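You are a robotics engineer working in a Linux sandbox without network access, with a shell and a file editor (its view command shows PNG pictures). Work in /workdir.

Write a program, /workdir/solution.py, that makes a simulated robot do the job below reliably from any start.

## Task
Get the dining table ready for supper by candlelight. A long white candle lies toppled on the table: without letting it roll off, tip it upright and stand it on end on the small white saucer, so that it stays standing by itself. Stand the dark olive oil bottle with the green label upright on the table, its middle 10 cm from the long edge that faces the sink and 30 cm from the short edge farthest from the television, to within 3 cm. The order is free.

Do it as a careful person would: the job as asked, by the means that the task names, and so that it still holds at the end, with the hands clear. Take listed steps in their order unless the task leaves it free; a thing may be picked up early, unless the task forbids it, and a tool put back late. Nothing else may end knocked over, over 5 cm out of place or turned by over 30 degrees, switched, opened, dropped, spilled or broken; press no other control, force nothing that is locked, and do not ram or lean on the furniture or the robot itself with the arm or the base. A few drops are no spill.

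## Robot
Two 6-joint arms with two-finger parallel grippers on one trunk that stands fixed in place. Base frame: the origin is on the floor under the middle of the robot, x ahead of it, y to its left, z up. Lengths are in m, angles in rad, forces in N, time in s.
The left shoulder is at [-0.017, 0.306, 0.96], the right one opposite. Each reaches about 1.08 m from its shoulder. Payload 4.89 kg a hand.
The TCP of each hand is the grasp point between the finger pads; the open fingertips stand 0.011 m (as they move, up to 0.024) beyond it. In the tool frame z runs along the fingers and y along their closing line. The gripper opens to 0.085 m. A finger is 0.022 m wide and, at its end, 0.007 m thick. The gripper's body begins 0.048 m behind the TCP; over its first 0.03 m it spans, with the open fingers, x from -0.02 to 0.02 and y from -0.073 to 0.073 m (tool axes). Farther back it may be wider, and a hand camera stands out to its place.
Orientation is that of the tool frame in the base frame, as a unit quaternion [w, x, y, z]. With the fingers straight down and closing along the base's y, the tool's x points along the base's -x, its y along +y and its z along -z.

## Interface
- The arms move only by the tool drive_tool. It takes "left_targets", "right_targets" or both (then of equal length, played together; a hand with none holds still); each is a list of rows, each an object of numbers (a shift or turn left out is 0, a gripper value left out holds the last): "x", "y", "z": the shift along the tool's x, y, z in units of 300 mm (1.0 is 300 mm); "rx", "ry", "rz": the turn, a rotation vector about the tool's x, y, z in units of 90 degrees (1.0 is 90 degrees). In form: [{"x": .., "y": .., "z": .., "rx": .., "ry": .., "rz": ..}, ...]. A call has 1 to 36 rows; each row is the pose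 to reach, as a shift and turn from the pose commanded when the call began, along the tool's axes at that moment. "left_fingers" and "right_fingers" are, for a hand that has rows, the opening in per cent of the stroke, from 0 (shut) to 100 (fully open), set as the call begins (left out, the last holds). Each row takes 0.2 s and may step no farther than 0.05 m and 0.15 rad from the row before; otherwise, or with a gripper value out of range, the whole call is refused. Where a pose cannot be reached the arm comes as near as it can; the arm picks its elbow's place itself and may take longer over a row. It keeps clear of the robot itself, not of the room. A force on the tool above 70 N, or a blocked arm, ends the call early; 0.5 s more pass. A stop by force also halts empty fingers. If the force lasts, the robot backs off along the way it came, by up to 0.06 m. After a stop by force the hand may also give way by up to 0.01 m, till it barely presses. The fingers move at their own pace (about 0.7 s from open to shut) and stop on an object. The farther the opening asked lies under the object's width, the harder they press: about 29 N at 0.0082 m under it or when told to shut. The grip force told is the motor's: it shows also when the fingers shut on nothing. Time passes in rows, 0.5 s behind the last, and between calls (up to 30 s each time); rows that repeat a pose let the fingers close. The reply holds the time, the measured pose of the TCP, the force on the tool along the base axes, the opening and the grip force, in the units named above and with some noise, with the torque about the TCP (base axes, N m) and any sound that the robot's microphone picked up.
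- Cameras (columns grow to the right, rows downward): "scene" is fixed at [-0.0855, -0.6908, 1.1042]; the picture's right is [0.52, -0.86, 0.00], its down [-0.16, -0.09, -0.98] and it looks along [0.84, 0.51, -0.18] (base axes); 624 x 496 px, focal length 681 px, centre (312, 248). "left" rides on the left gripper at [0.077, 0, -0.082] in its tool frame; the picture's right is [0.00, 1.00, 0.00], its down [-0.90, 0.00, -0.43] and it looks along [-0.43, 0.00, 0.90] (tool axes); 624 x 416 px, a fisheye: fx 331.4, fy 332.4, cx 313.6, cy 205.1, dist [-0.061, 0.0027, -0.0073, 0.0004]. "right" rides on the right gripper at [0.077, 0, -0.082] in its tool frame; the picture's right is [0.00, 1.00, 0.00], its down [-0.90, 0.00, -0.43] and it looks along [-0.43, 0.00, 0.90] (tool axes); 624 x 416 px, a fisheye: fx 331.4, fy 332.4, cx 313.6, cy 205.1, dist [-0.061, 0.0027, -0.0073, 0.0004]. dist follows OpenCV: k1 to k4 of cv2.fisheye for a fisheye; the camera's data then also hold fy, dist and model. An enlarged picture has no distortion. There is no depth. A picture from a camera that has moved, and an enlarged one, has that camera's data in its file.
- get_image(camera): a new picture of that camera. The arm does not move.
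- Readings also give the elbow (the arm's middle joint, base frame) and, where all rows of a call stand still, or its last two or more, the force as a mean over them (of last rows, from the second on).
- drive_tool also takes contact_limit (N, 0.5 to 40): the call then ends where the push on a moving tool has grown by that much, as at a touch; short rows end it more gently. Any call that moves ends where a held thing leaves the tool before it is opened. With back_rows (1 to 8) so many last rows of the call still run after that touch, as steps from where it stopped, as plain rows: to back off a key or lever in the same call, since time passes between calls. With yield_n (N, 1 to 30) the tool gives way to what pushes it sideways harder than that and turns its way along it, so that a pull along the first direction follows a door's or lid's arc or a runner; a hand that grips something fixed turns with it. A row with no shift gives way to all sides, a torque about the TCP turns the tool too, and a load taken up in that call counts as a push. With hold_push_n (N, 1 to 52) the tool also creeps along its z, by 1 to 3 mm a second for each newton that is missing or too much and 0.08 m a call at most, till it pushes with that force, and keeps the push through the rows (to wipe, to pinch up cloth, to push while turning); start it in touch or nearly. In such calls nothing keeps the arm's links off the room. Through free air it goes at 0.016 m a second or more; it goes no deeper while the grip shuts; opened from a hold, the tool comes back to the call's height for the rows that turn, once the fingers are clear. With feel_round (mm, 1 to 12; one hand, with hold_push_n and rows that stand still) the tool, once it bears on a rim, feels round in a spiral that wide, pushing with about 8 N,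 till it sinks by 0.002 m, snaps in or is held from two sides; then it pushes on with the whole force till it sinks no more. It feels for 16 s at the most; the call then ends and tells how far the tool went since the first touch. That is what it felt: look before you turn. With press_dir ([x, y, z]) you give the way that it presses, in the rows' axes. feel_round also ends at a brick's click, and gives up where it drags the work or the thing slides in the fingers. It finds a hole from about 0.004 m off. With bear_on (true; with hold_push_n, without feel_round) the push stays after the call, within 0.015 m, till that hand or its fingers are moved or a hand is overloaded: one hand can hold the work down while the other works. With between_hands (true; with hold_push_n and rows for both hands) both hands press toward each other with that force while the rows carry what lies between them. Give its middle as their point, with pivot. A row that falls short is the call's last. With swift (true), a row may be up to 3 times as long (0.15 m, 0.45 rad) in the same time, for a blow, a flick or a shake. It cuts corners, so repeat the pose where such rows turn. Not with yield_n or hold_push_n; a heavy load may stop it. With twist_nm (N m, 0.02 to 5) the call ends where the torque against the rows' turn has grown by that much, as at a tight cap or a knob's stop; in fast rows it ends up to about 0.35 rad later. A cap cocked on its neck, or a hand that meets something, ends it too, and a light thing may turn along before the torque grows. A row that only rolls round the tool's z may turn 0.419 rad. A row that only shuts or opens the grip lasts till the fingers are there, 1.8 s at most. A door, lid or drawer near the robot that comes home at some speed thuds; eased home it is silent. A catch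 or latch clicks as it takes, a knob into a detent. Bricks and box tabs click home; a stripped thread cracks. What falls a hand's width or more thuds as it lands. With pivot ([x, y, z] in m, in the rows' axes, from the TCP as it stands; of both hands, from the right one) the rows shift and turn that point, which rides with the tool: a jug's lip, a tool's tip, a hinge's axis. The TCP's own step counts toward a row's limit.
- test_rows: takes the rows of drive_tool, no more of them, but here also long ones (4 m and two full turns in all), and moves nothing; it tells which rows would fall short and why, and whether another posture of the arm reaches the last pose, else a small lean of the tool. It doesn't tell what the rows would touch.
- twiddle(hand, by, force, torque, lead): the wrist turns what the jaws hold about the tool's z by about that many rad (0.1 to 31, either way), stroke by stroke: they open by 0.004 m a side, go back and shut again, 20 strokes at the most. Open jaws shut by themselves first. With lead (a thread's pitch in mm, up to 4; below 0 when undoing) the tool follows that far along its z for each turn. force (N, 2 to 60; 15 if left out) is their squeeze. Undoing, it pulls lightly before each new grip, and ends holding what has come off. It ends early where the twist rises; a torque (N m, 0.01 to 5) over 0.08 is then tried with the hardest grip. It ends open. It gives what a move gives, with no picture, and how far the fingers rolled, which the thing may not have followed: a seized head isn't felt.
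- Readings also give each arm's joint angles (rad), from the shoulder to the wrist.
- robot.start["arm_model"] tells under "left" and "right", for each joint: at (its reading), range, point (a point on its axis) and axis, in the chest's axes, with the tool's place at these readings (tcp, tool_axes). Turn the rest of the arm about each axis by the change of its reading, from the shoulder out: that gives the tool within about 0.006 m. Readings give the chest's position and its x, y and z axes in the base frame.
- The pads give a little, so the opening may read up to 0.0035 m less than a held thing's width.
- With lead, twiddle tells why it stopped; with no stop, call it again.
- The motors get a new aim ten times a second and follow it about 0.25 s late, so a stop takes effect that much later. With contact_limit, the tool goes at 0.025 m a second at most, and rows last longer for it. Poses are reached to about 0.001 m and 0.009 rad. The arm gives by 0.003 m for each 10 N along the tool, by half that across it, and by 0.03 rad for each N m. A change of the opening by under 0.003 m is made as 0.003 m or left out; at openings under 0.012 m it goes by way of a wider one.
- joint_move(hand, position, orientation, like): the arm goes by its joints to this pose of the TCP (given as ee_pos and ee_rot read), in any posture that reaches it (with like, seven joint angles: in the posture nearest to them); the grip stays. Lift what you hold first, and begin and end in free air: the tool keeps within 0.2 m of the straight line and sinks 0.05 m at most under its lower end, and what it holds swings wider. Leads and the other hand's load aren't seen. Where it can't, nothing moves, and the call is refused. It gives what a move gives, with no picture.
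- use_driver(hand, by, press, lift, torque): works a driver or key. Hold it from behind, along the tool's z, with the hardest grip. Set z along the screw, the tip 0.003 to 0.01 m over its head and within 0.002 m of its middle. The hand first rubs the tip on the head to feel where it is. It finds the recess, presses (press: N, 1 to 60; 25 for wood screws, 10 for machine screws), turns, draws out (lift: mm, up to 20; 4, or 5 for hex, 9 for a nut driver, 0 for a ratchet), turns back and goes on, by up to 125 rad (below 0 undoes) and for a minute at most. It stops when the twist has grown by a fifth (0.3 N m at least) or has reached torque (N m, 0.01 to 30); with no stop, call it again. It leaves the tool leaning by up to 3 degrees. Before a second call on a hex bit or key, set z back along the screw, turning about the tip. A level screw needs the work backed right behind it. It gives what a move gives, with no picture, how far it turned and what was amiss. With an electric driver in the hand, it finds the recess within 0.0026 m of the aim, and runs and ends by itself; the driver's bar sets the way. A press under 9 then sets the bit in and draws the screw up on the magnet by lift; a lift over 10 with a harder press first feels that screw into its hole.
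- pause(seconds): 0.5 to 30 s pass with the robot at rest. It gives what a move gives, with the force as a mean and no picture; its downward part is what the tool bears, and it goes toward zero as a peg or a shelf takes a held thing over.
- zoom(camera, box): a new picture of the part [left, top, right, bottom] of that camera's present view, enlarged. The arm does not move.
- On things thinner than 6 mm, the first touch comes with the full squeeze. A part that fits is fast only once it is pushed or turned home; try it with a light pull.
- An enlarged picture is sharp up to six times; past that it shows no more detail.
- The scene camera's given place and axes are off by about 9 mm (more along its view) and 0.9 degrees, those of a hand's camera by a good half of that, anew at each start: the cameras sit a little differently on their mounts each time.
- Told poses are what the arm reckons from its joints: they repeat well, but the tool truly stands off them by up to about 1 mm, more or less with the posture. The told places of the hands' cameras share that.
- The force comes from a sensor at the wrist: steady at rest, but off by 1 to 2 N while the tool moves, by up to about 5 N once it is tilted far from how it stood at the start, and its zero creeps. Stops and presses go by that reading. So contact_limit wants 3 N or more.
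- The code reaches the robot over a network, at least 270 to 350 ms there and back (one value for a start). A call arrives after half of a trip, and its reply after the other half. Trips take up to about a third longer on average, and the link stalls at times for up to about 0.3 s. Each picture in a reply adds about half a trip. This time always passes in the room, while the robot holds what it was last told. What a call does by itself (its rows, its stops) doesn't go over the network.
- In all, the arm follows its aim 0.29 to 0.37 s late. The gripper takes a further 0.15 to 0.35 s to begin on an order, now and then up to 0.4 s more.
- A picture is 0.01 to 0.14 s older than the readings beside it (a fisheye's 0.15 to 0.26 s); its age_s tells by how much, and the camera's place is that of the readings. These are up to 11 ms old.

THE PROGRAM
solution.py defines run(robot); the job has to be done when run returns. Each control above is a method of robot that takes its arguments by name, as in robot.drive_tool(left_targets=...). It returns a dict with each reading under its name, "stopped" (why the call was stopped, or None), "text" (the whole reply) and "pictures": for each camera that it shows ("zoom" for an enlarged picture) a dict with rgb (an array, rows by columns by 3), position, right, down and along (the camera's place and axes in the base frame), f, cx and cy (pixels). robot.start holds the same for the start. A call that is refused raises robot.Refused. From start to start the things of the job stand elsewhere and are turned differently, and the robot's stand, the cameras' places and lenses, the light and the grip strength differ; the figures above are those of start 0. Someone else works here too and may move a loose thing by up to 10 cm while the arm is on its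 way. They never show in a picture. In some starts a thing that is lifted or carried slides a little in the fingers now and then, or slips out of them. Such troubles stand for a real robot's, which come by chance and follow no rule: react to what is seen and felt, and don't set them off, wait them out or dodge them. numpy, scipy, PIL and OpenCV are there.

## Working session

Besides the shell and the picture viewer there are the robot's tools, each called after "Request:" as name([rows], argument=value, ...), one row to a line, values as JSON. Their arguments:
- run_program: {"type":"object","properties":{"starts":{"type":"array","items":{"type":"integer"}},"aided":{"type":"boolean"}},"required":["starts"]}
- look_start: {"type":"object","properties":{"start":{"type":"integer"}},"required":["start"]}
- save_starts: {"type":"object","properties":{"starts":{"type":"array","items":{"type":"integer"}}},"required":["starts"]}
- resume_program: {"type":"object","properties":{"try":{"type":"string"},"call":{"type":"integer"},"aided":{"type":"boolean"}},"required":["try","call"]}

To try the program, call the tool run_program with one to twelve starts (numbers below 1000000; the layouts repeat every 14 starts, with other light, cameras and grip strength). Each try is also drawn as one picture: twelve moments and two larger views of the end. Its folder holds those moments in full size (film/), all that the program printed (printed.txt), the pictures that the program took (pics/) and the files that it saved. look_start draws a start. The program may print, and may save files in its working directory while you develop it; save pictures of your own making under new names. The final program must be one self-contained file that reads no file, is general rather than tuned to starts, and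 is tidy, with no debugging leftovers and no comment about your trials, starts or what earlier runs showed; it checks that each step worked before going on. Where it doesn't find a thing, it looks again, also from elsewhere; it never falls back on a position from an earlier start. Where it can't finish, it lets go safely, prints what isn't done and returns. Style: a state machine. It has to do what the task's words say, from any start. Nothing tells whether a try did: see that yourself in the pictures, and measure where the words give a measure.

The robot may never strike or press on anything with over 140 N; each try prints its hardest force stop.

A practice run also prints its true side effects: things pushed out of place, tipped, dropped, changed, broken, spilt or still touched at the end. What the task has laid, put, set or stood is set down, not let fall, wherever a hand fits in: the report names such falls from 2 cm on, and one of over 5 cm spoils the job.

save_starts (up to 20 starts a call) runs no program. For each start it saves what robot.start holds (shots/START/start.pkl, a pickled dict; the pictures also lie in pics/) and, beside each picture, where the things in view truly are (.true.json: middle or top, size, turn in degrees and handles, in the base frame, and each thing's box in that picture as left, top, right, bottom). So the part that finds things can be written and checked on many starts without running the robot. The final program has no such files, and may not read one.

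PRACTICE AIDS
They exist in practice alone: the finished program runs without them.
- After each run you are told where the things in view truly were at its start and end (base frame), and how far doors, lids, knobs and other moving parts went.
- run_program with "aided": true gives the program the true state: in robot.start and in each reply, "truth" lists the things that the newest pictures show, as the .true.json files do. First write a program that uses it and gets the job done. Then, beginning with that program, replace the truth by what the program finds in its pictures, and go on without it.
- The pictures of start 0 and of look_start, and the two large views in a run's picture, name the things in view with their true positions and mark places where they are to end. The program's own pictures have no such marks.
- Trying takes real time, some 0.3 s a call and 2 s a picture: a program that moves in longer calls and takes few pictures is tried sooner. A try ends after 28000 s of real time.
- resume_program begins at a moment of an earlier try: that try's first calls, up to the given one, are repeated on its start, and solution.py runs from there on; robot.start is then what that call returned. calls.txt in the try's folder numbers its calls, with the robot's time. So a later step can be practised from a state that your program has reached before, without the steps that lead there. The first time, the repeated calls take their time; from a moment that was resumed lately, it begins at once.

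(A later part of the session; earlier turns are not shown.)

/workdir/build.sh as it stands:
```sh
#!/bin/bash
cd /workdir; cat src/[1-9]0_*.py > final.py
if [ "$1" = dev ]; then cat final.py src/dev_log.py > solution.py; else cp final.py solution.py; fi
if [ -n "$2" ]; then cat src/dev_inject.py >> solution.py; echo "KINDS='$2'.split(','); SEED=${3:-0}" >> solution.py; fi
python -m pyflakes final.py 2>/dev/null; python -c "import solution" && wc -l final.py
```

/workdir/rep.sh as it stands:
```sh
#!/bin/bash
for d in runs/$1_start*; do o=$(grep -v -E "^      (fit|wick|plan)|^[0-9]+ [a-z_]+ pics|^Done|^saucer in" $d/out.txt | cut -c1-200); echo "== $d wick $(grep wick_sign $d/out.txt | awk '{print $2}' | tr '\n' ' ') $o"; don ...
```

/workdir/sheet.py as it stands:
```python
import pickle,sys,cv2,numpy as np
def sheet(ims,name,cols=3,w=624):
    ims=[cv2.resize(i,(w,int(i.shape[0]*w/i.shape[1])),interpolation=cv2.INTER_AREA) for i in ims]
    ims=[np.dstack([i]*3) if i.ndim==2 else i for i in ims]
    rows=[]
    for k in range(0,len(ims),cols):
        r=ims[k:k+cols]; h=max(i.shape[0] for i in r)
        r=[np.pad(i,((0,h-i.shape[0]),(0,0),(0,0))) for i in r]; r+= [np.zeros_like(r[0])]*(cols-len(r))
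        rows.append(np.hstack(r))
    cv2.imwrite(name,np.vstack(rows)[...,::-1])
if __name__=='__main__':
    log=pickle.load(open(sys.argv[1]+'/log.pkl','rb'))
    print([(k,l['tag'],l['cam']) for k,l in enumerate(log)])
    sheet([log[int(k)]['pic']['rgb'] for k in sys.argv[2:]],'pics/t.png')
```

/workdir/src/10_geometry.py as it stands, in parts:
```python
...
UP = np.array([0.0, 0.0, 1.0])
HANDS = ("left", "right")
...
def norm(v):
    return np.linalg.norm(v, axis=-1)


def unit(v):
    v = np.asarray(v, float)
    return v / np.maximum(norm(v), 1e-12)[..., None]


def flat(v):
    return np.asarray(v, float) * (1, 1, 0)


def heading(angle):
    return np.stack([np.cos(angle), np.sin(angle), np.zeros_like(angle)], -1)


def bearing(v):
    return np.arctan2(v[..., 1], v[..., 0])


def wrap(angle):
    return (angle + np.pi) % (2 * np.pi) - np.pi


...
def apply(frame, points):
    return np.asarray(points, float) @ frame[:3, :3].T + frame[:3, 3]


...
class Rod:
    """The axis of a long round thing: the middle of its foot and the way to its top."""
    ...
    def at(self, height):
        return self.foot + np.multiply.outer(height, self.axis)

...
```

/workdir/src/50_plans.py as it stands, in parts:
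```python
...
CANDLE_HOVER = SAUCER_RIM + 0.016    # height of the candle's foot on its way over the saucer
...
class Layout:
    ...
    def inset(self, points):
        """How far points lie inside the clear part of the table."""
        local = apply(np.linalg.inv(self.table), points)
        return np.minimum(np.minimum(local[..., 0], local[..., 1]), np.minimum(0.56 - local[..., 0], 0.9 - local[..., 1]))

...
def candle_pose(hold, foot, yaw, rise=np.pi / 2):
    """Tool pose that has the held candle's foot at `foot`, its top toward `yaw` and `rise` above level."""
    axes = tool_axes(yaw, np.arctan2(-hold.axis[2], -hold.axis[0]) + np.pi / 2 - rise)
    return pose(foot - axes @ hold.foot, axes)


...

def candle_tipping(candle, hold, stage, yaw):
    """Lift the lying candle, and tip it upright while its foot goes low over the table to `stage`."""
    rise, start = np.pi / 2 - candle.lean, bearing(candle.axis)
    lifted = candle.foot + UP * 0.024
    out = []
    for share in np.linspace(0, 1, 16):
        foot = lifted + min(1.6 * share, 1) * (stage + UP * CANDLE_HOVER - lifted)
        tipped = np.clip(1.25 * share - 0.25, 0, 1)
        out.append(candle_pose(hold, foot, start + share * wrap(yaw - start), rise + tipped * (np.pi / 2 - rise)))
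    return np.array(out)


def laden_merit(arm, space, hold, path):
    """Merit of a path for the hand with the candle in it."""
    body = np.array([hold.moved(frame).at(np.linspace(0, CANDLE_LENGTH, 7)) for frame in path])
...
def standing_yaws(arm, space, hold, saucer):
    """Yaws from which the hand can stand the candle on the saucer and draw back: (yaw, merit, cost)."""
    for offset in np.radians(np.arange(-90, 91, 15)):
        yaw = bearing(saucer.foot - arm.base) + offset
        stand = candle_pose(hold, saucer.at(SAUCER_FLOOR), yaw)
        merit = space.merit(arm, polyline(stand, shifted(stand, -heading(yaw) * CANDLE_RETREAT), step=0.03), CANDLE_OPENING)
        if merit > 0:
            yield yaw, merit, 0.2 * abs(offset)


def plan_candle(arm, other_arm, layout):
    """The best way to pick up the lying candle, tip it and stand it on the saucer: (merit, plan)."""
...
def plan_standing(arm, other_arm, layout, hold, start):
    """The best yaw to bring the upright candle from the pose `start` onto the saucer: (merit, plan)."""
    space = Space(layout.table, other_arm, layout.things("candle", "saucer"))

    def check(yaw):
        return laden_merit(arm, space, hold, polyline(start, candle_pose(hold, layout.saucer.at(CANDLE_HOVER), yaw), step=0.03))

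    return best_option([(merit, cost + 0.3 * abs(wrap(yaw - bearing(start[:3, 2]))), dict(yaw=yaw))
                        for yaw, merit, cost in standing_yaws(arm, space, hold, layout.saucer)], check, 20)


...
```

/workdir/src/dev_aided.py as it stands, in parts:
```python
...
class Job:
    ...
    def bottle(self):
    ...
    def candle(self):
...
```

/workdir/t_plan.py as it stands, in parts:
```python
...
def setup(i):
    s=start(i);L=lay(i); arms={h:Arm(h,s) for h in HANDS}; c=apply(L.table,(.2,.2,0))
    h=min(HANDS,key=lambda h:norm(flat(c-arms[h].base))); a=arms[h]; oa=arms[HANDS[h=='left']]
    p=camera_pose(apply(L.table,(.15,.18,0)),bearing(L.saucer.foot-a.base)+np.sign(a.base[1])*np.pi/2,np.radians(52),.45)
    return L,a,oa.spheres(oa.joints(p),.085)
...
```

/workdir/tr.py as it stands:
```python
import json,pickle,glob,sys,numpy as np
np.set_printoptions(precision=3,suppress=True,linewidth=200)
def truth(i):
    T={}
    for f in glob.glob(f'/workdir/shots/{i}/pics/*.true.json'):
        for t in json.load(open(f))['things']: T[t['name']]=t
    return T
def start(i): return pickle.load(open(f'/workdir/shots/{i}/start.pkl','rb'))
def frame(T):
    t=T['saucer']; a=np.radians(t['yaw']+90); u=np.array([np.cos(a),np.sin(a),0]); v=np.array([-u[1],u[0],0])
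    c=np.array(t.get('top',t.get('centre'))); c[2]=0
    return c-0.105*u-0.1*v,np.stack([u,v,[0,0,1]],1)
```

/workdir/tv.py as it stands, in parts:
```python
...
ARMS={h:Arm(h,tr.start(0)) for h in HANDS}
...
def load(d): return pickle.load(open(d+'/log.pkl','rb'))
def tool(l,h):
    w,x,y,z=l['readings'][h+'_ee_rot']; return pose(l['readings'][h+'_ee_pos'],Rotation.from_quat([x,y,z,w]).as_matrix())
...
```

Request:
run_program(starts=[56,57,58,59,60,61,62,63,64,65], aided=true)

```text
start 56: the program ran to its end; ended at 291 s after 139 calls; force stops 0; side effects: none; picture: runs/011_start56/film.png
truly, at the start (base frame, m): candle middle [0.728, -0.417, 0.769], turned -135.0 degrees; saucer top [0.622, -0.368, 0.764], turned -135.0 degrees; olive oil bottle middle [1.031, -0.165, 0.905], turned -114.0 degrees; dining table top [1.28, -0.516, 0.76], turned -135.0 degrees; saucer middle [0.622, -0.368, 0.771], turned -135.0 degrees
truly, at the end (base frame, m): candle middle [0.624, -0.367, 0.839], turned 126.0 degrees; saucer top [0.622, -0.368, 0.764], turned -135.0 degrees; olive oil bottle middle [0.758, -0.513, 0.904], turned -114.0 degrees; dining table top [1.28, -0.516, 0.76], turned -135.0 degrees; olive oil bottle lid middle [0.758, -0.513, 1.043], turned -114.0 degrees; saucer middle [0.622, -0.368, 0.771], turned -135.0 degrees
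truly, parts that move: remote volume down button slides from 0 (shut) to 2 (open) mm: -0 at the start, -0 to -0 on the way, -0 at the end; remote volume up button slides from 0 (shut) to 2 (open) mm: -0 at the start, -0 to -0 on the way, -0 at the end

start 57: the program ran to its end; ended at 284 s after 139 calls; force stops 0; side effects: none; picture: runs/011_start57/film.png
truly, at the start (base frame, m): candle middle [0.81, 0.22, 0.769], turned -90.0 degrees; saucer top [0.7, 0.18, 0.764], turned -90.0 degrees; olive oil bottle middle [0.782, 0.412, 0.905], turned 65.0 degrees; olive oil bottle lid middle [0.782, 0.412, 1.044], turned 65.0 degrees; saucer middle [0.7, 0.18, 0.771], turned -90.0 degrees
truly, at the end (base frame, m): candle middle [0.7, 0.18, 0.839], turned -118.0 degrees; saucer top [0.7, 0.18, 0.764], turned -90.0 degrees; olive oil bottle middle [0.897, 0.174, 0.904], turned 15.0 degrees; dining table top [1.27, 0.54, 0.76], turned -90.0 degrees; olive oil bottle lid middle [0.897, 0.174, 1.043], turned 15.0 degrees; saucer middle [0.7, 0.18, 0.771], turned -90.0 degrees

start 58: the program ran to its end; ended at 300 s after 143 calls; force stops 0; side effects: none; picture: runs/011_start58/film.png
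truly, at the start (base frame, m): candle middle [0.728, -0.346, 0.769], turned -135.0 degrees; saucer top [0.622, -0.297, 0.764], turned -135.0 degrees; olive oil bottle middle [0.92, -0.136, 0.905], turned 81.0 degrees; dining table top [1.28, -0.445, 0.76], turned -135.0 degrees; olive oil bottle lid middle [0.92, -0.136, 1.044], turned 81.0 degrees; saucer middle [0.622, -0.297, 0.771], turned -135.0 degrees
truly, at the end (base frame, m): candle middle [0.622, -0.297, 0.839], turned 114.0 degrees; saucer top [0.622, -0.297, 0.764], turned -135.0 degrees; olive oil bottle middle [0.759, -0.443, 0.904], turned 81.0 degrees; dining table top [1.28, -0.445, 0.76], turned -135.0 degrees; olive oil bottle lid middle [0.759, -0.443, 1.043], turned 81.0 degrees; saucer middle [0.622, -0.297, 0.771], turned -135.0 degrees

start 59: the program ran to its end; ended at 368 s after 166 calls; force stops 0; side effects: none; picture: runs/011_start59/film.png
truly, at the start (base frame, m): candle middle [0.81, 0.27, 0.769], turned -90.0 degrees; saucer top [0.7, 0.23, 0.764], turned -90.0 degrees; olive oil bottle middle [0.852, 0.473, 0.905], turned -119.0 degrees; dining table top [1.27, 0.59, 0.76], turned -90.0 degrees; olive oil bottle lid middle [0.852, 0.473, 1.044], turned -119.0 degrees; woven place mat middle [0.785, 0.62, 0.761], its own corners [[0.61, 0.885, 0.761], [0.61, 0.355, 0.761], [0.96, 0.355, 0.761], [0.96, 0.885, 0.761]], 100% lying open; saucer middle [0.7, 0.23, 0.771], turned -90.0 degrees
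truly, at the end (base frame, m): candle middle [0.7, 0.23, 0.839], turned 37.0 degrees; saucer top [0.7, 0.23, 0.764], turned -90.0 degrees; olive oil bottle middle [0.897, 0.226, 0.904], turned -179.0 degrees; dining table top [1.27, 0.59, 0.76], turned -90.0 degrees; olive oil bottle lid middle [0.897, 0.226, 1.043], turned -179.0 degrees; saucer middle [0.7, 0.23, 0.771], turned -90.0 degrees

start 60: the program ran to its end; ended at 288 s after 143 calls; force stops 0; side effects: none; picture: runs/011_start60/film.png
truly, at the start (base frame, m): candle middle [0.81, 0.22, 0.769], turned -90.0 degrees; saucer top [0.7, 0.18, 0.764], turned -90.0 degrees; olive oil bottle middle [0.776, 0.506, 0.905], turned -51.0 degrees; olive oil bottle lid middle [0.776, 0.506, 1.044], turned -51.0 degrees; saucer middle [0.7, 0.18, 0.771], turned -90.0 degrees
truly, at the end (base frame, m): candle middle [0.7, 0.18, 0.839], turned -161.0 degrees; saucer top [0.7, 0.18, 0.764], turned -90.0 degrees; olive oil bottle middle [0.895, 0.177, 0.904], turned -131.0 degrees; olive oil bottle lid middle [0.895, 0.177, 1.043], turned -131.0 degrees; saucer middle [0.7, 0.18, 0.771], turned -90.0 degrees

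start 61: the program ran to its end; ended at 279 s after 132 calls; force stops 0; side effects: none; picture: runs/011_start61/film.png
truly, at the start (base frame, m): candle middle [0.81, 0.32, 0.769], turned -90.0 degrees; saucer top [0.7, 0.28, 0.764], turned -90.0 degrees; olive oil bottle middle [0.854, 0.458, 0.905], turned -148.0 degrees; olive oil bottle lid middle [0.854, 0.461, 1.045], turned -148.0 degrees
truly, at the end (base frame, m): candle middle [0.7, 0.278, 0.839], turned 172.0 degrees; saucer top [0.7, 0.28, 0.764], turned -90.0 degrees; olive oil bottle middle [0.895, 0.277, 0.904], turned -178.0 degrees; dining table top [1.27, 0.64, 0.76], turned -90.0 degrees; olive oil bottle lid middle [0.895, 0.277, 1.043], turned -178.0 degrees; saucer middle [0.7, 0.28, 0.771], turned -90.0 degrees

start 62: the program ran to its end; ended at 368 s after 171 calls; force stops 0; side effects: none; picture: runs/011_start62/film.png
truly, at the start (base frame, m): candle middle [0.764, -0.311, 0.769], turned -135.0 degrees; saucer top [0.658, -0.262, 0.764], turned -135.0 degrees; olive oil bottle middle [0.965, -0.159, 0.905], turned -38.0 degrees; dining table top [1.315, -0.41, 0.76], turned -135.0 degrees; saucer middle [0.658, -0.262, 0.771], turned -135.0 degrees; olive oil bottle lid middle [0.965, -0.159, 1.044], turned -38.0 degrees
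truly, at the end (base frame, m): candle middle [0.658, -0.261, 0.839], turned 66.0 degrees; saucer top [0.658, -0.262, 0.764], turned -135.0 degrees; olive oil bottle middle [0.794, -0.404, 0.904], turned -30.0 degrees; dining table top [1.315, -0.41, 0.76], turned -135.0 degrees; olive oil bottle lid middle [0.794, -0.404, 1.043], turned -30.0 degrees; saucer middle [0.658, -0.262, 0.771], turned -135.0 degrees

start 63: the program ran to its end; ended at 324 s after 168 calls; force stops 0; side effects: none; picture: runs/011_start63/film.png
truly, at the start (base frame, m): candle middle [0.728, -0.346, 0.769], turned -135.0 degrees; saucer top [0.622, -0.297, 0.764], turned -135.0 degrees; olive oil bottle middle [0.924, -0.21, 0.905], turned 178.0 degrees; dining table top [1.28, -0.445, 0.76], turned -135.0 degrees; olive oil bottle lid middle [0.924, -0.21, 1.044], turned 178.0 degrees
truly, at the end (base frame, m): candle middle [0.622, -0.297, 0.839], turned 17.0 degrees; saucer top [0.622, -0.297, 0.764], turned -135.0 degrees; olive oil bottle middle [0.759, -0.441, 0.904], turned 179.0 degrees; dining table top [1.28, -0.445, 0.76], turned -135.0 degrees; olive oil bottle lid middle [0.759, -0.441, 1.043], turned 179.0 degrees; saucer middle [0.622, -0.297, 0.771], turned -135.0 degrees

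start 64: the program ran to its end; ended at 279 s after 139 calls; force stops 0; side effects: none; picture: runs/011_start64/film.png
truly, at the start (base frame, m): candle middle [0.81, 0.27, 0.769], turned -90.0 degrees; saucer top [0.7, 0.23, 0.764], turned -90.0 degrees; olive oil bottle middle [0.849, 0.489, 0.905], turned 31.0 degrees; olive oil bottle lid middle [0.849, 0.489, 1.044], turned 31.0 degrees
truly, at the end (base frame, m): candle middle [0.7, 0.23, 0.839], turned 60.0 degrees; saucer top [0.7, 0.23, 0.764], turned -90.0 degrees; olive oil bottle middle [0.895, 0.23, 0.904], turned -24.0 degrees; dining table top [1.27, 0.59, 0.76], turned -90.0 degrees; olive oil bottle lid middle [0.895, 0.23, 1.043], turned -24.0 degrees; saucer middle [0.7, 0.23, 0.771], turned -90.0 degrees

start 65: the program ran to its end; ended at 276 s after 134 calls; force stops 0; side effects: none; picture: runs/011_start65/film.png
truly, at the start (base frame, m): candle middle [0.728, -0.346, 0.769], turned -135.0 degrees; saucer top [0.622, -0.297, 0.764], turned -135.0 degrees; olive oil bottle middle [0.881, -0.278, 0.905], turned -12.0 degrees; saucer middle [0.622, -0.297, 0.771], turned -135.0 degrees; olive oil bottle lid middle [0.882, -0.277, 1.045], turned -12.0 degrees
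truly, at the end (base frame, m): candle middle [0.622, -0.297, 0.839], turned 109.0 degrees; saucer top [0.622, -0.297, 0.764], turned -135.0 degrees; olive oil bottle middle [0.755, -0.442, 0.904], turned -22.0 degrees; dining table top [1.28, -0.445, 0.76], turned -135.0 degrees; olive oil bottle lid middle [0.755, -0.442, 1.043], turned -22.0 degrees; saucer middle [0.622, -0.297, 0.771], turned -135.0 degrees
```

```bash
cd /workdir; ./rep.sh 011
```

```text
== runs/011_start56 wick -0.3  INJECT bottle
INJECT offset [-0.057 -0.052  0.   ]
reach_bottle: the bottle has been moved
== runs/011_start57 wick -0.25 -0.25  INJECT saucer
INJECT offset [-0.018  0.041  0.   ]
reach_candle: the saucer has been moved
== runs/011_start58 wick -0.31 -0.33  INJECT saucer
INJECT offset [0.019 0.032 0.   ]
reach_candle: the saucer has been moved
== runs/011_start59 wick -0.23 -0.45  INJECT giveback
bring_candle: test
== runs/011_start60 wick -0.29 -0.29  INJECT candle
INJECT offset [ 0.045 -0.015  0.   ]
reach_candle: the candle is not where it was
== runs/011_start61 wick -0.2  INJECT bottle
INJECT offset [ 0.001 -0.08   0.   ]
reach_bottle: the bottle has been moved
== runs/011_start62 wick -0.32 -0.33  INJECT giveback
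bring_candle: test
== runs/011_start63 wick -0.37 -0.36  INJECT candle
INJECT offset [0.004 0.042 0.   ]
reach_candle: the candle is not where it was
the bottle has slid in the fingers
== runs/011_start64 wick -0.23 -0.22  INJECT saucer
INJECT offset [-0.008  0.053  0.   ]
reach_candle: the saucer has been moved
== runs/011_start65 wick -0.34  INJECT bottle
INJECT offset [-0.029 -0.013  0.   ]
reach_bottle: the bottle has been moved
```

```bash
cd /workdir; ./build.sh dev drop
```

```text
1497 final.py
```

Request:
run_program(starts=[66,67,68,69,70,72], aided=true)

```text
start 66: the program ran to its end; ended at 370 s after 173 calls; force stops 0; side effects: candle on the floor; picture: runs/012_start66/film.png
truly, at the start (base frame, m): candle middle [0.81, 0.22, 0.769], turned -90.0 degrees; saucer top [0.7, 0.18, 0.764], turned -90.0 degrees; olive oil bottle middle [0.839, 0.378, 0.905], turned 31.0 degrees; olive oil bottle lid middle [0.839, 0.379, 1.045], turned 31.0 degrees
truly, at the end (base frame, m): candle middle [0.231, -0.374, 0.009], turned -62.0 degrees; saucer top [0.7, 0.18, 0.764], turned -90.0 degrees; olive oil bottle middle [0.895, 0.177, 0.904], turned -12.0 degrees; dining table top [1.27, 0.54, 0.76], turned -90.0 degrees; olive oil bottle lid middle [0.895, 0.177, 1.043], turned -12.0 degrees; saucer middle [0.7, 0.18, 0.771], turned -90.0 degrees

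start 67: the program ran to its end; ended at 335 s after 163 calls; force stops 0; side effects: none; picture: runs/012_start67/film.png
truly, at the start (base frame, m): candle middle [0.81, 0.27, 0.769], turned -90.0 degrees; saucer top [0.7, 0.23, 0.764], turned -90.0 degrees; olive oil bottle middle [0.795, 0.52, 0.905], turned 119.0 degrees; olive oil bottle lid middle [0.795, 0.52, 1.044], turned 119.0 degrees; saucer middle [0.7, 0.23, 0.771], turned -90.0 degrees
truly, at the end (base frame, m): candle middle [0.701, 0.229, 0.839], turned -25.0 degrees; saucer top [0.7, 0.23, 0.764], turned -90.0 degrees; olive oil bottle middle [0.895, 0.226, 0.904], turned 45.0 degrees; olive oil bottle lid middle [0.895, 0.226, 1.043], turned 45.0 degrees; saucer middle [0.7, 0.23, 0.771], turned -90.0 degrees

start 68: the program ran to its end; ended at 274 s after 125 calls; force stops 0; side effects: none; picture: runs/012_start68/film.png
truly, at the start (base frame, m): candle middle [0.81, 0.22, 0.769], turned -90.0 degrees; saucer top [0.7, 0.18, 0.764], turned -90.0 degrees; olive oil bottle middle [0.863, 0.498, 0.905], turned -22.0 degrees; olive oil bottle lid middle [0.863, 0.497, 1.044], turned -22.0 degrees; woven place mat middle [0.785, 0.57, 0.761], its own corners [[0.61, 0.835, 0.761], [0.61, 0.305, 0.761], [0.96, 0.305, 0.761], [0.96, 0.835, 0.761]], 100% lying open; saucer middle [0.7, 0.18, 0.771], turned -90.0 degrees
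truly, at the end (base frame, m): candle middle [0.892, 0.225, 0.769], turned -28.0 degrees; saucer top [0.7, 0.18, 0.764], turned -90.0 degrees; olive oil bottle middle [0.888, 0.162, 0.904], turned -23.0 degrees; dining table top [1.27, 0.54, 0.76], turned -90.0 degrees; olive oil bottle lid middle [0.888, 0.162, 1.043], turned -23.0 degrees; saucer middle [0.7, 0.18, 0.771], turned -90.0 degrees

start 69: the program ran to its end; ended at 241 s after 109 calls; force stops 0; side effects: none; picture: runs/012_start69/film.png
truly, at the start (base frame, m): candle middle [0.86, 0.27, 0.769], turned -90.0 degrees; saucer top [0.75, 0.23, 0.764], turned -90.0 degrees; olive oil bottle middle [0.939, 0.402, 0.905], turned 64.0 degrees; saucer middle [0.75, 0.23, 0.771], turned -90.0 degrees; olive oil bottle lid middle [0.94, 0.404, 1.045], turned 64.0 degrees
truly, at the end (base frame, m): candle middle [0.766, 0.311, 0.77], turned -38.0 degrees; saucer top [0.75, 0.23, 0.764], turned -90.0 degrees; olive oil bottle middle [0.945, 0.225, 0.904], turned 64.0 degrees; dining table top [1.32, 0.59, 0.76], turned -90.0 degrees; olive oil bottle lid middle [0.945, 0.225, 1.043], turned 64.0 degrees; saucer middle [0.75, 0.23, 0.771], turned -90.0 degrees

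start 70: the program ran to its end; ended at 578 s after 301 calls; force stops 0; side effects: none; picture: runs/012_start70/film.png
truly, at the start (base frame, m): candle middle [0.728, -0.417, 0.769], turned -135.0 degrees; saucer top [0.622, -0.368, 0.764], turned -135.0 degrees; olive oil bottle middle [1.031, -0.165, 0.905], turned -114.0 degrees; dining table top [1.28, -0.516, 0.76], turned -135.0 degrees; saucer middle [0.622, -0.368, 0.771], turned -135.0 degrees
truly, at the end (base frame, m): candle middle [0.623, -0.371, 0.839], turned 53.0 degrees; saucer top [0.622, -0.368, 0.764], turned -135.0 degrees; olive oil bottle middle [0.756, -0.511, 0.904], turned -109.0 degrees; dining table top [1.28, -0.516, 0.76], turned -135.0 degrees; olive oil bottle lid middle [0.756, -0.511, 1.043], turned -109.0 degrees; saucer middle [0.622, -0.368, 0.771], turned -135.0 degrees
truly, parts that move: remote volume down button slides from 0 (shut) to 2 (open) mm: -0 at the start, -0 to -0 on the way, -0 at the end; remote volume up button slides from 0 (shut) to 2 (open) mm: -0 at the start, -0 to -0 on the way, -0 at the end

start 72: the program ran to its end; ended at 362 s after 172 calls; force stops 0; side effects: none; picture: runs/012_start72/film.png
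truly, at the start (base frame, m): candle middle [0.728, -0.346, 0.769], turned -135.0 degrees; saucer top [0.622, -0.297, 0.764], turned -135.0 degrees; olive oil bottle middle [0.92, -0.136, 0.905], turned 81.0 degrees; saucer middle [0.622, -0.297, 0.771], turned -135.0 degrees
truly, at the end (base frame, m): candle middle [0.622, -0.298, 0.839], turned 109.0 degrees; saucer top [0.622, -0.297, 0.764], turned -135.0 degrees; olive oil bottle middle [0.759, -0.442, 0.904], turned 81.0 degrees; dining table top [1.28, -0.445, 0.76], turned -135.0 degrees; olive oil bottle lid middle [0.759, -0.442, 1.043], turned 81.0 degrees; saucer middle [0.622, -0.297, 0.771], turned -135.0 degrees
```

```bash
cd /workdir; ./rep.sh 012; for s in 68 69; do echo; sed -n '/slipped/,$p' runs/012_start$s/out.txt | grep -v "fit saucer\|fit bottle" | cut -c1-140 | head -16; done; echo;  sed -n '/slipped/,$p' runs/012_start70/out.txt | grep -v "fit saucer\|fit bottle" | cut -c1-140 | head -48
```

```text
== runs/012_start66 wick -0.28 0.02 0.02 0.04 -0.11 0.02 -0.01 0.04 -0.1  INJECT drop
INJECT drop at 11
      !! 95.4 drive_tool None ['heard: thud, thud']
tip_candle: the candle has slipped out
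NOT done: standing the candle on the saucer
== runs/012_start67 wick -0.22 -0.32  INJECT drop
INJECT drop at 5
tip_candle: the candle has slipped out
== runs/012_start68 wick -0.27 -0.0 -0.33 0.0 -0.37  INJECT drop
INJECT drop at 11
tip_candle: the candle has slipped out
NOT done: standing the candle on the saucer
== runs/012_start69 wick -0.27 -0.35 -0.34  INJECT drop
INJECT drop at 9
tip_candle: the candle has slipped out
NOT done: standing the candle on the saucer
== runs/012_start70 wick -0.29 -0.44 -0.63  INJECT drop
INJECT drop at 10
tip_candle: the candle has slipped out
bring_candle: the candle won't stay plumb in the fingers
the bottle has slid in the fingers
the bottle has slid in the fingers
== runs/012_start72 wick -0.33 -0.31  INJECT drop
INJECT drop at 6
tip_candle: the candle has slipped out

tip_candle: the candle has slipped out
118 recover pics 18-18 b [-1  0  2] t0 c [82  6  1] t0 s [0 1 1] t0 w0.046 F[-4.8, -0.4, -0.8]
      fit candle_edges 2 moved [22  6  0] lean 0.0 support 0.15
      fit candle_edges 5 moved [-7  1  0] lean 90.0 support 0.95
      fit candle_edges 5 moved [-10   6   0] lean 90.0 support 0.53
      fit candle_edges 5 moved [ -2 -12   0] lean 90.0 support 0.55
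      fit candle_edges 1 moved [-1  2  0] lean 90.0 support 1.00
      wick_sign -0.0
      fit candle_edges 1 moved [-1  2  0] lean 90.0 support 1.00
      wick_sign -0.33
152 inspect pics 18-29 b [-1  0  2] t0 c [0 0 1] t0 s [0 1 1] t0 w0.0847 F[0.5, -0.2, -0.2]
      plan_candle -1.0
      plan_bottle 0.17
      plan_candle -1.0
      plan_bottle 0.52
      plan_bottle 0.55

tip_candle: the candle has slipped out
118 recover pics 18-18 b [-3 -1  2] t1 c [-95  41   2] t110 s [-1  0  1] t0 w0.0461 F[-4.0, 0.0, 1.3]
      fit candle_edges 2 moved [30  7  0] lean 0.0 support 0.12
      fit candle_edges 5 moved [-5  1  0] lean 90.0 support 0.93
      fit candle_edges 5 moved [ -9 -17   0] lean 90.0 support 0.59
      fit candle_edges 5 moved [-3 -8  0] lean 90.0 support 0.52
      fit candle_edges 1 moved [1 0 0] lean 90.0 support 1.00
      wick_sign -0.35
143 inspect pics 18-27 b [-3 -1  2] t1 c [-1  0  2] t110 s [-1  0  1] t0 w0.0851 F[-1.0, 0.0, 0.3]
      plan_candle -1.0
      plan_bottle 1.0
      plan_candle -1.0
      plan_bottle 1.0
      plan_candle -1.0
      plan_bottle 1.0
      plan_candle -1.0

tip_candle: the candle has slipped out
116 recover pics 18-18 b [-2  1  2] t0 c [ 77 -31   1] t20 s [-1  0  1] t0 w0.046 F[-1.7, 0.7, 1.3]
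      fit candle_edges 2 moved [28 21  0] lean 0.0 support 0.15
      fit candle_edges 5 moved [-1  0  0] lean 90.0 support 0.97
      fit candle_edges 5 moved [-6  7  0] lean 90.0 support 0.53
      fit candle_edges 5 moved [-1 -1  0] lean 90.0 support 0.26
      fit candle_edges 1 moved [0 2 0] lean 90.0 support 1.00
      wick_sign -0.44
139 inspect pics 18-27 b [-2  1  2] t0 c [0 0 1] t20 s [-1  0  1] t0 w0.0848 F[-0.1, 0.6, 0.3]
      plan_candle 0.74
      plan_bottle 1.0
      plan_bottle 0.29
      plan_candle 0.02
139 decide pics 27-27 b [-2  1  2] t0 c [0 0 1] t20 s [-1  0  1] t0 w0.0848 F[-0.1, 0.6, 0.3]
      fit candle_edges 1 moved [ 0 -1  0] lean 90.0 support 1.00
      fit candle_edges 1 moved [1 1 0] lean 90.0 support 1.00
      fit candle_edges 1 moved [0 0 0] lean 90.0 support 0.95
166 reach_candle pics 27-33 b [-2  1  2] t0 c [-1  0  1] t20 s [-1  0  1] t0 w0.046 F[1.7, -0.7, 0.3]
178 pick_candle pics 33-33 b [-2  1  2] t0 c [-1  1  0] t19 s [-1  0  1] t0 w0.018 F[1.3, -0.2, 0.0]
194 tip_candle pics 33-33 b [-2  1  2] t0 c [0 1 0] t90 s [-1  0  1] t0 w0.0176 F[2.5, -0.2, 0.8]
      fit candle_edges 1 moved [0 2 0] lean 0.7 support 1.00
      plan_standing 0.72
      fit candle_edges 1 moved [ 1  5 -2] lean 4.0 support 0.70
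      plan_standing 1.0
      fit candle_edges 1 moved [ 0 -3  4] lean 4.8 support 0.90
      plan_standing 0.95
      fit candle_edges 1 moved [ 1  5 -3] lean 4.9 support 0.75
      plan_standing 1.0
      fit candle_edges 1 moved [ 0 -2  6] lean 5.5 support 0.85
      plan_standing 0.94
      fit candle_edges 1 moved [-1 -3 -4] lean 1.0 support 0.95
214 bring_candle pics 33-51 b [-2  1  2] t0 c [ 0 -4 -2] t92 s [-1  0  1] t0 w0.0176 F[2.6, -0.7, 1.3]
      fit candle_edges 1 moved [1 7 4] lean 1.1 support 0.95
226 stand_candle pics 51-54 b [-2  1  2] t0 c [ -2 -11  -6] t92 s [-1  0  1] t0 w0.0176 F[2.7, -0.9, 0.6]
      fit candle_edges 1 moved [ 0 -3 -3] lean 2.6 support 0.90
      plan_standing 1.0
      fit candle_edges 1 moved [ 0 -2 -2] lean 1.7 support 0.85
      plan_standing 1.0
      fit candle_edges 1 moved [1 3 5] lean 3.0 support 0.80
      plan_standing 0.97
      fit candle_edges 1 moved [ 0 -1 -3] lean 2.1 support 0.85
      plan_standing 1.0
      fit candle_edges 1 moved [0 0 4] lean 3.8 support 0.75
      plan_standing 0.92
      fit candle_edges 1 moved [-1 -4 -5] lean 2.6 support 0.90
      plan_standing 0.98
248 bring_candle pics 54-72 b [-2  1  2] t0 c [ 0 -3 -2] t90 s [-1  0  1] t0 w0.0176 F[2.5, -0.9, 0.6]
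bring_candle: the candle won't stay plumb in the fingers
```

```bash
cd /workdir; python - <<'E' | sed 's/np.float64//g'
from tv import *
import glob
for d in sorted(glob.glob('runs/010*')+glob.glob('runs/012*')):
    log=load(d); o=[]
    for l in log:
        if l['tag'] in('bring_candle','stand_candle') and l['zoom']:
            h=HANDS[l['cam']=='left']; T=tool(l,h); sight=unit(flat(T[:3,3]-l['pic']['position']))
            o.append((int(np.degrees(np.arcsin(sight@unit(flat(T[:3,2]))))),int(np.degrees(wrap(bearing(T[:3,2])-bearing(np.array(l['truth']['saucer']['centre'])-ARMS[h].base))))))
    print(d[5:],o[:3],o[-1:] )
for d in ('runs/012_start68','runs/012_start69'):
    log=load(d); l=[l for l in log if l['tag']=='inspect' and l['zoom']][5]; print(l['truth']['candle'])
E
cat t_rand.py; python -c "
import tr,numpy as np; print(np.round(tr.start(0)['arm_model']['left']['range'],2).tolist())"
```

```text
010_start37 [(28, -29), (19, -29), (19, -29)] [(19, -29)]
010_start42 [(34, -30), (20, -30), (20, -30)] [(20, -30)]
010_start43 [(3, 0), (2, 14), (2, 14)] [(2, 14)]
010_start44 [(34, -30), (21, -30), (21, -30)] [(21, -30)]
010_start45 [(-3, 0), (-12, 0), (-12, 0)] [(-12, 0)]
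010_start46 [(11, 14), (2, 14), (3, 14)] [(25, 14)]
010_start47 [(3, 0), (-12, 0), (-12, 0)] [(-12, 0)]
010_start48 [(18, -15), (5, -15), (5, -15)] [(5, -15)]
010_start49 [(33, -29), (19, -29), (19, -29)] [(19, -29)]
010_start50 [(-3, 0), (-13, 0), (-13, 0)] [(-13, 0)]
010_start51 [(29, -29), (21, -29), (21, -29)] [(21, -29)]
010_start52 [(3, 0), (2, 14), (2, 14)] [(2, 14)]
012_start66 [] []
012_start67 [(-7, 0), (-13, 0), (9, 0)] [(9, 0)]
012_start68 [] []
012_start69 [] []
012_start70 [(-69, 74), (-82, 74), (-82, 75)] [(-82, 74)]
012_start72 [(33, -30), (20, -30), (20, -30)] [(20, -30)]
{'name': 'candle', 'centre': [0.892, 0.225, 0.769], 'size': [0.15, 0.018, 0.018], 'yaw': -28.0, 'tilt': 0, 'foot_top_z': [0.76, 0.778]}
{'name': 'candle', 'centre': [0.766, 0.311, 0.77], 'size': [0.15, 0.018, 0.018], 'yaw': -38.0, 'tilt': 110, 'foot_top_z': [0.757, 0.782]}
from t_plan import *
rng=np.random.default_rng(int(sys.argv[1]))
def seg(p,a,b): return capsule_distance(p,[(a,b,0)])
for n in range(int(sys.argv[2])):
    i=rng.integers(14); L,a,other=setup(i)
    while True:
        what=rng.choice(['bottle','candle','saucer']); d=heading(rng.uniform(0,7))*rng.uniform(.05,.1); r=getattr(L,what)
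        K=replace(L,**{what:Rod(r.foot+d,r.axis)}); pts=flat(K.candle.at(np.linspace(0,.15,10)))
        if norm(pts-flat(K.saucer.foot)).min()>.075 and norm(pts-flat(K.bottle.foot)).min()>.045 and norm(K.bottle.foot-K.saucer.foot)>.1 and K.inset(pts).min()>.01 and K.inset(K.saucer.foot)>.05: break
    t=time.time(); m,txt=orders(K,a,other)
    print('OK ' if max(min(m[:2]),min(m[2:]))>.15 else 'BAD',i,what,(d@L.table[:3,:2]).round(3),txt,'%.1fs'%(time.time()-t),flush=True)
[[-2.97, 2.97], [-1.66, 1.95], [0.0, 0.0], [0.03, 2.86], [-1.15, 4.76], [-2.97, 2.97], [-3.05, 3.05]]
```

```bash
cd /workdir; cat t_plan.py | head -40; python - <<'E'
p='src/50_plans.py'; s=open(p).read()
s=s.replace('''    """Yaws from which the hand can stand the candle on the saucer and draw back: (yaw, merit, cost)."""
    for offset in np.radians(np.arange(-90, 91, 15)):''','''    """Yaws from which the hand can stand the candle on the saucer and draw back: (yaw, merit, cost).

    They stay near the arm's own direction, since the other hand's camera has to see the fingers from the side.
    """
    for offset in np.radians(np.arange(-60, 61, 15)):''')
s=s.replace("yield yaw, merit, 0.2 * abs(offset)","yield yaw, merit, 0.4 * offset ** 2")
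s=s.replace("cost + 0.3 * abs(wrap(yaw - bearing(start[:3, 2])))","cost + 0.1 * abs(wrap(yaw - bearing(start[:3, 2])))")
s=s.replace('''def candle_tipping(candle, hold, stage, yaw):
    """Lift the lying candle, and tip it upright while its foot goes low over the table to `stage`."""
    rise, start = np.pi / 2 - candle.lean, bearing(candle.axis)
    lifted = candle.foot + UP * 0.024
    out = []
    for share in np.linspace(0, 1, 16):
        foot = lifted + min(1.6 * share, 1) * (stage + UP * CANDLE_HOVER - lifted)
        tipped = np.clip(1.25 * share - 0.25, 0, 1)
        out.append(candle_pose(hold, foot, start + share * wrap(yaw - start), rise + tipped * (np.pi / 2 - rise)))
    return np.array(out)
''','''def candle_tipping(candle, hold, stage, yaw):
    """Lift the lying candle, and tip it upright while its foot goes low over the table to `stage`.

    What it has to swing round by beyond a right angle, it swings before it is tipped.
    """
    swing = wrap(yaw - bearing(candle.axis))
    rest = np.clip(swing, -np.pi / 2, np.pi / 2)
    lifted = candle.foot + UP * 0.024
    out = [candle_pose(hold, lifted, yaw - left, 0.0) for left in np.arange(swing, rest, -0.1 * np.sign(swing))]
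    for share in np.linspace(0, 1, 16):
        foot = lifted + min(1.6 * share, 1) * (stage + UP * CANDLE_HOVER - lifted)
        out.append(candle_pose(hold, foot, yaw - (1 - share) * rest, np.clip(1.25 * share - 0.25, 0, 1) * np.pi / 2))
    return np.array(out)
''') if False else s
open(p,'w').write(s)
E
cat > t_drop.py <<'E'
from t_plan import *
rng=np.random.default_rng(int(sys.argv[1])); res=[]
for n in range(int(sys.argv[2])):
    i=rng.integers(14); L,a,other=setup(i)
    while True:
        m=apply(L.table,(rng.uniform(.1,.33),rng.uniform(.08,.33),.009)); ax=heading(rng.uniform(0,2*np.pi))
        K=replace(L,candle=Rod(m-.075*ax,ax)); pts=flat(K.candle.at(np.linspace(0,.15,10)))
        if norm(pts-flat(K.saucer.foot)).min()>.07 and norm(pts-flat(K.bottle.foot)).min()>.045 and K.inset(pts).min()>.01: break
    K=replace(K,bottle=None); me=plan_candle(a,other,K)[0]
    res.append((int(np.degrees(wrap(bearing(ax)-bearing(m-a.base))))*(1 if a.hand=='left' else -1),a.hand[0],round(float(me),2)))
print(sorted(res)); print('ok',np.mean([r[2]>0 for r in res]))
E
time python t_drop.py 0 40
```

```text
from tr import *
import time
for f in ('10_geometry','20_motion','50_plans'): exec(open(f'src/{f}.py').read())
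def lay(i):
    T=truth(i);c,R=frame(T);c[2]=.76; sau=apply(pose(c,R),(.105,.1,0)); c=c+R@(.0035,-.0047,0)
    ax=-R[:,1]; b=np.array(T['olive oil bottle']['centre']);b[2]=.76
    return Layout(pose(c,R),Rod(b,UP),Rod(np.array(T['candle']['centre'])-ax*.075,ax),Rod(sau,UP))
def setup(i):
    s=start(i);L=lay(i); arms={h:Arm(h,s) for h in HANDS}; c=apply(L.table,(.2,.2,0))
    h=min(HANDS,key=lambda h:norm(flat(c-arms[h].base))); a=arms[h]; oa=arms[HANDS[h=='left']]
    p=camera_pose(apply(L.table,(.15,.18,0)),bearing(L.saucer.foot-a.base)+np.sign(a.base[1])*np.pi/2,np.radians(52),.45)
    return L,a,oa.spheres(oa.joints(p),.085)
fb=lambda p:p and (*np.degrees(p['yaws']).round().tolist(),round(np.degrees(p['dip'])))
fc=lambda p:p and (round(np.degrees(p['yaw'])),round(np.degrees(np.arcsin(-p['hold'].axis[2]))),round(-p['hold'].foot@p['hold'].axis,3).item(),p['opening'])
def orders(L,a,other):
    m,p=plan_bottle(a,other,L,bottle_goal(L)); m2,p2=plan_candle(a,other,replace(L,bottle=Rod(bottle_goal(L),UP)))
    m3,p3=plan_candle(a,other,L);L3=replace(L,candle=Rod(L.saucer.at(.004),UP));m4,p4=plan_bottle(a,other,L3,bottle_goal(L3))
    return (m,m2,m3,m4),'B %.2f %s C %.2f %s | C first %.2f %s B %.2f %s'%(m,fb(p),m2,fc(p2),m3,fc(p3),m4,fb(p4))
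if __name__=='__main__':
  for i in range(14):
    t=time.time();L,a,other=setup(i); print(i,a.hand,orders(L,a,other)[1],'%.1fs'%(time.time()-t))
[(-157, 'l', 0.5), (-149, 'l', 0.65), (-142, 'l', 1.0), (-136, 'l', 0.95), (-121, 'l', 0.78), (-120, 'r', 1.0), (-108, 'l', 1.0), (-87, 'l', -1.0), (-87, 'r', 0.97), (-83, 'r', 0.92), (-77, 'l', 0.28), (-50, 'l', -1.0), (-37, 'l', -1.0), (-37, 'l', 0.27), (-32, 'l', 0.95), (-27, 'l', 1.0), (-26, 'l', 0.93), (-17, 'l', 0.29), (-17, 'l', 0.59), (-15, 'r', 0.12), (-11, 'l', 0.18), (-9, 'l', 0.58), (4, 'l', -1.0), (6, 'l', 0.1), (6, 'r', 0.62), (12, 'l', 0.81), (42, 'l', 0.26), (48, 'r', 0.46), (78, 'l', 0.03), (86, 'r', 1.0), (98, 'l', 1.0), (137, 'l', 0.31), (138, 'r', 1.0), (139, 'r', 0.65), (145, 'l', 0.89), (149, 'r', 1.0), (150, 'l', 0.86), (153, 'l', 1.0), (155, 'r', 1.0), (158, 'l', 0.89)]
ok 0.9
real	0m6.915s
user	0m6.931s
sys	0m0.152s
```

```bash
cd /workdir; python t_plan.py | sed 's/.*\(C first.*\)/\1/'; python t_rand.py 1 60 | grep -c OK; python t_rand.py 1 60 | grep BAD; ./build.sh; awk 'length>120' final.py | wc -l; awk 'length>120 {print FILENAME": "FNR": "length}' src/[1-9]0*.py | tr '\n' ';'
```

```text
C first 1.00 (-25, 33, 0.095, 0.046) B 1.00 (35.0, 35.0, 38) 1.0s
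C first 0.68 (-6, 25, 0.095, 0.046) B 0.72 (19.0, -31.0, 28) 1.2s
C first 1.00 (-18, 33, 0.095, 0.046) B 1.00 (48.0, 48.0, 38) 0.9s
C first 0.95 (-17, 25, 0.095, 0.046) B 1.00 (24.0, -36.0, 28) 0.8s
C first 0.77 (-6, 25, 0.095, 0.046) B 0.68 (47.0, -33.0, 28) 0.8s
C first 1.00 (-12, 25, 0.095, 0.046) B 1.00 (-7.0, -37.0, 28) 0.9s
C first 1.00 (0, 25, 0.095, 0.046) B 1.00 (46.0, 46.0, 38) 0.9s
C first 1.00 (-18, 33, 0.095, 0.046) B 1.00 (44.0, 44.0, 38) 0.9s
C first 1.00 (-2, 25, 0.095, 0.046) B 1.00 (25.0, -35.0, 28) 0.8s
C first 1.00 (-18, 33, 0.095, 0.046) B 0.93 (40.0, 30.0, 28) 0.9s
C first 0.77 (-21, 25, 0.095, 0.046) B 0.67 (7.0, -33.0, 28) 1.0s
C first 0.96 (-2, 25, 0.095, 0.046) B 1.00 (38.0, -32.0, 28) 0.9s
C first 0.77 (-6, 25, 0.095, 0.046) B 0.67 (56.0, 46.0, 38) 0.9s
C first 1.00 (-15, 25, 0.095, 0.046) B 1.00 (-21.0, -31.0, 28) 1.0s
59
BAD 1 bottle [ 0.011 -0.075] B 0.45 (-6.0, 4.0, 28) C 0.01 (-36, 25, 0.135, 0.03) | C first 0.04 (-21, 33, 0.095, 0.046) B 0.77 (4.0, -26.0, 28) 1.8s
1500 final.py
16
src/10_geometry.py: 247: 124;src/10_geometry.py: 266: 121;src/40_things.py: 59: 123;src/40_things.py: 130: 126;src/40_things.py: 136: 121;src/40_things.py: 140: 125;src/50_plans.py: 30: 122;src/50_plans.py: 165: 124;src/50_plans.py: 193: 139;src/50_plans.py: 207: 128;src/60_job.py: 102: 121;src/60_job.py: 108: 123;src/60_job.py: 240: 121;src/60_job.py: 286: 132;src/60_job.py: 301: 136;src/60_job.py: 341: 121;
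```

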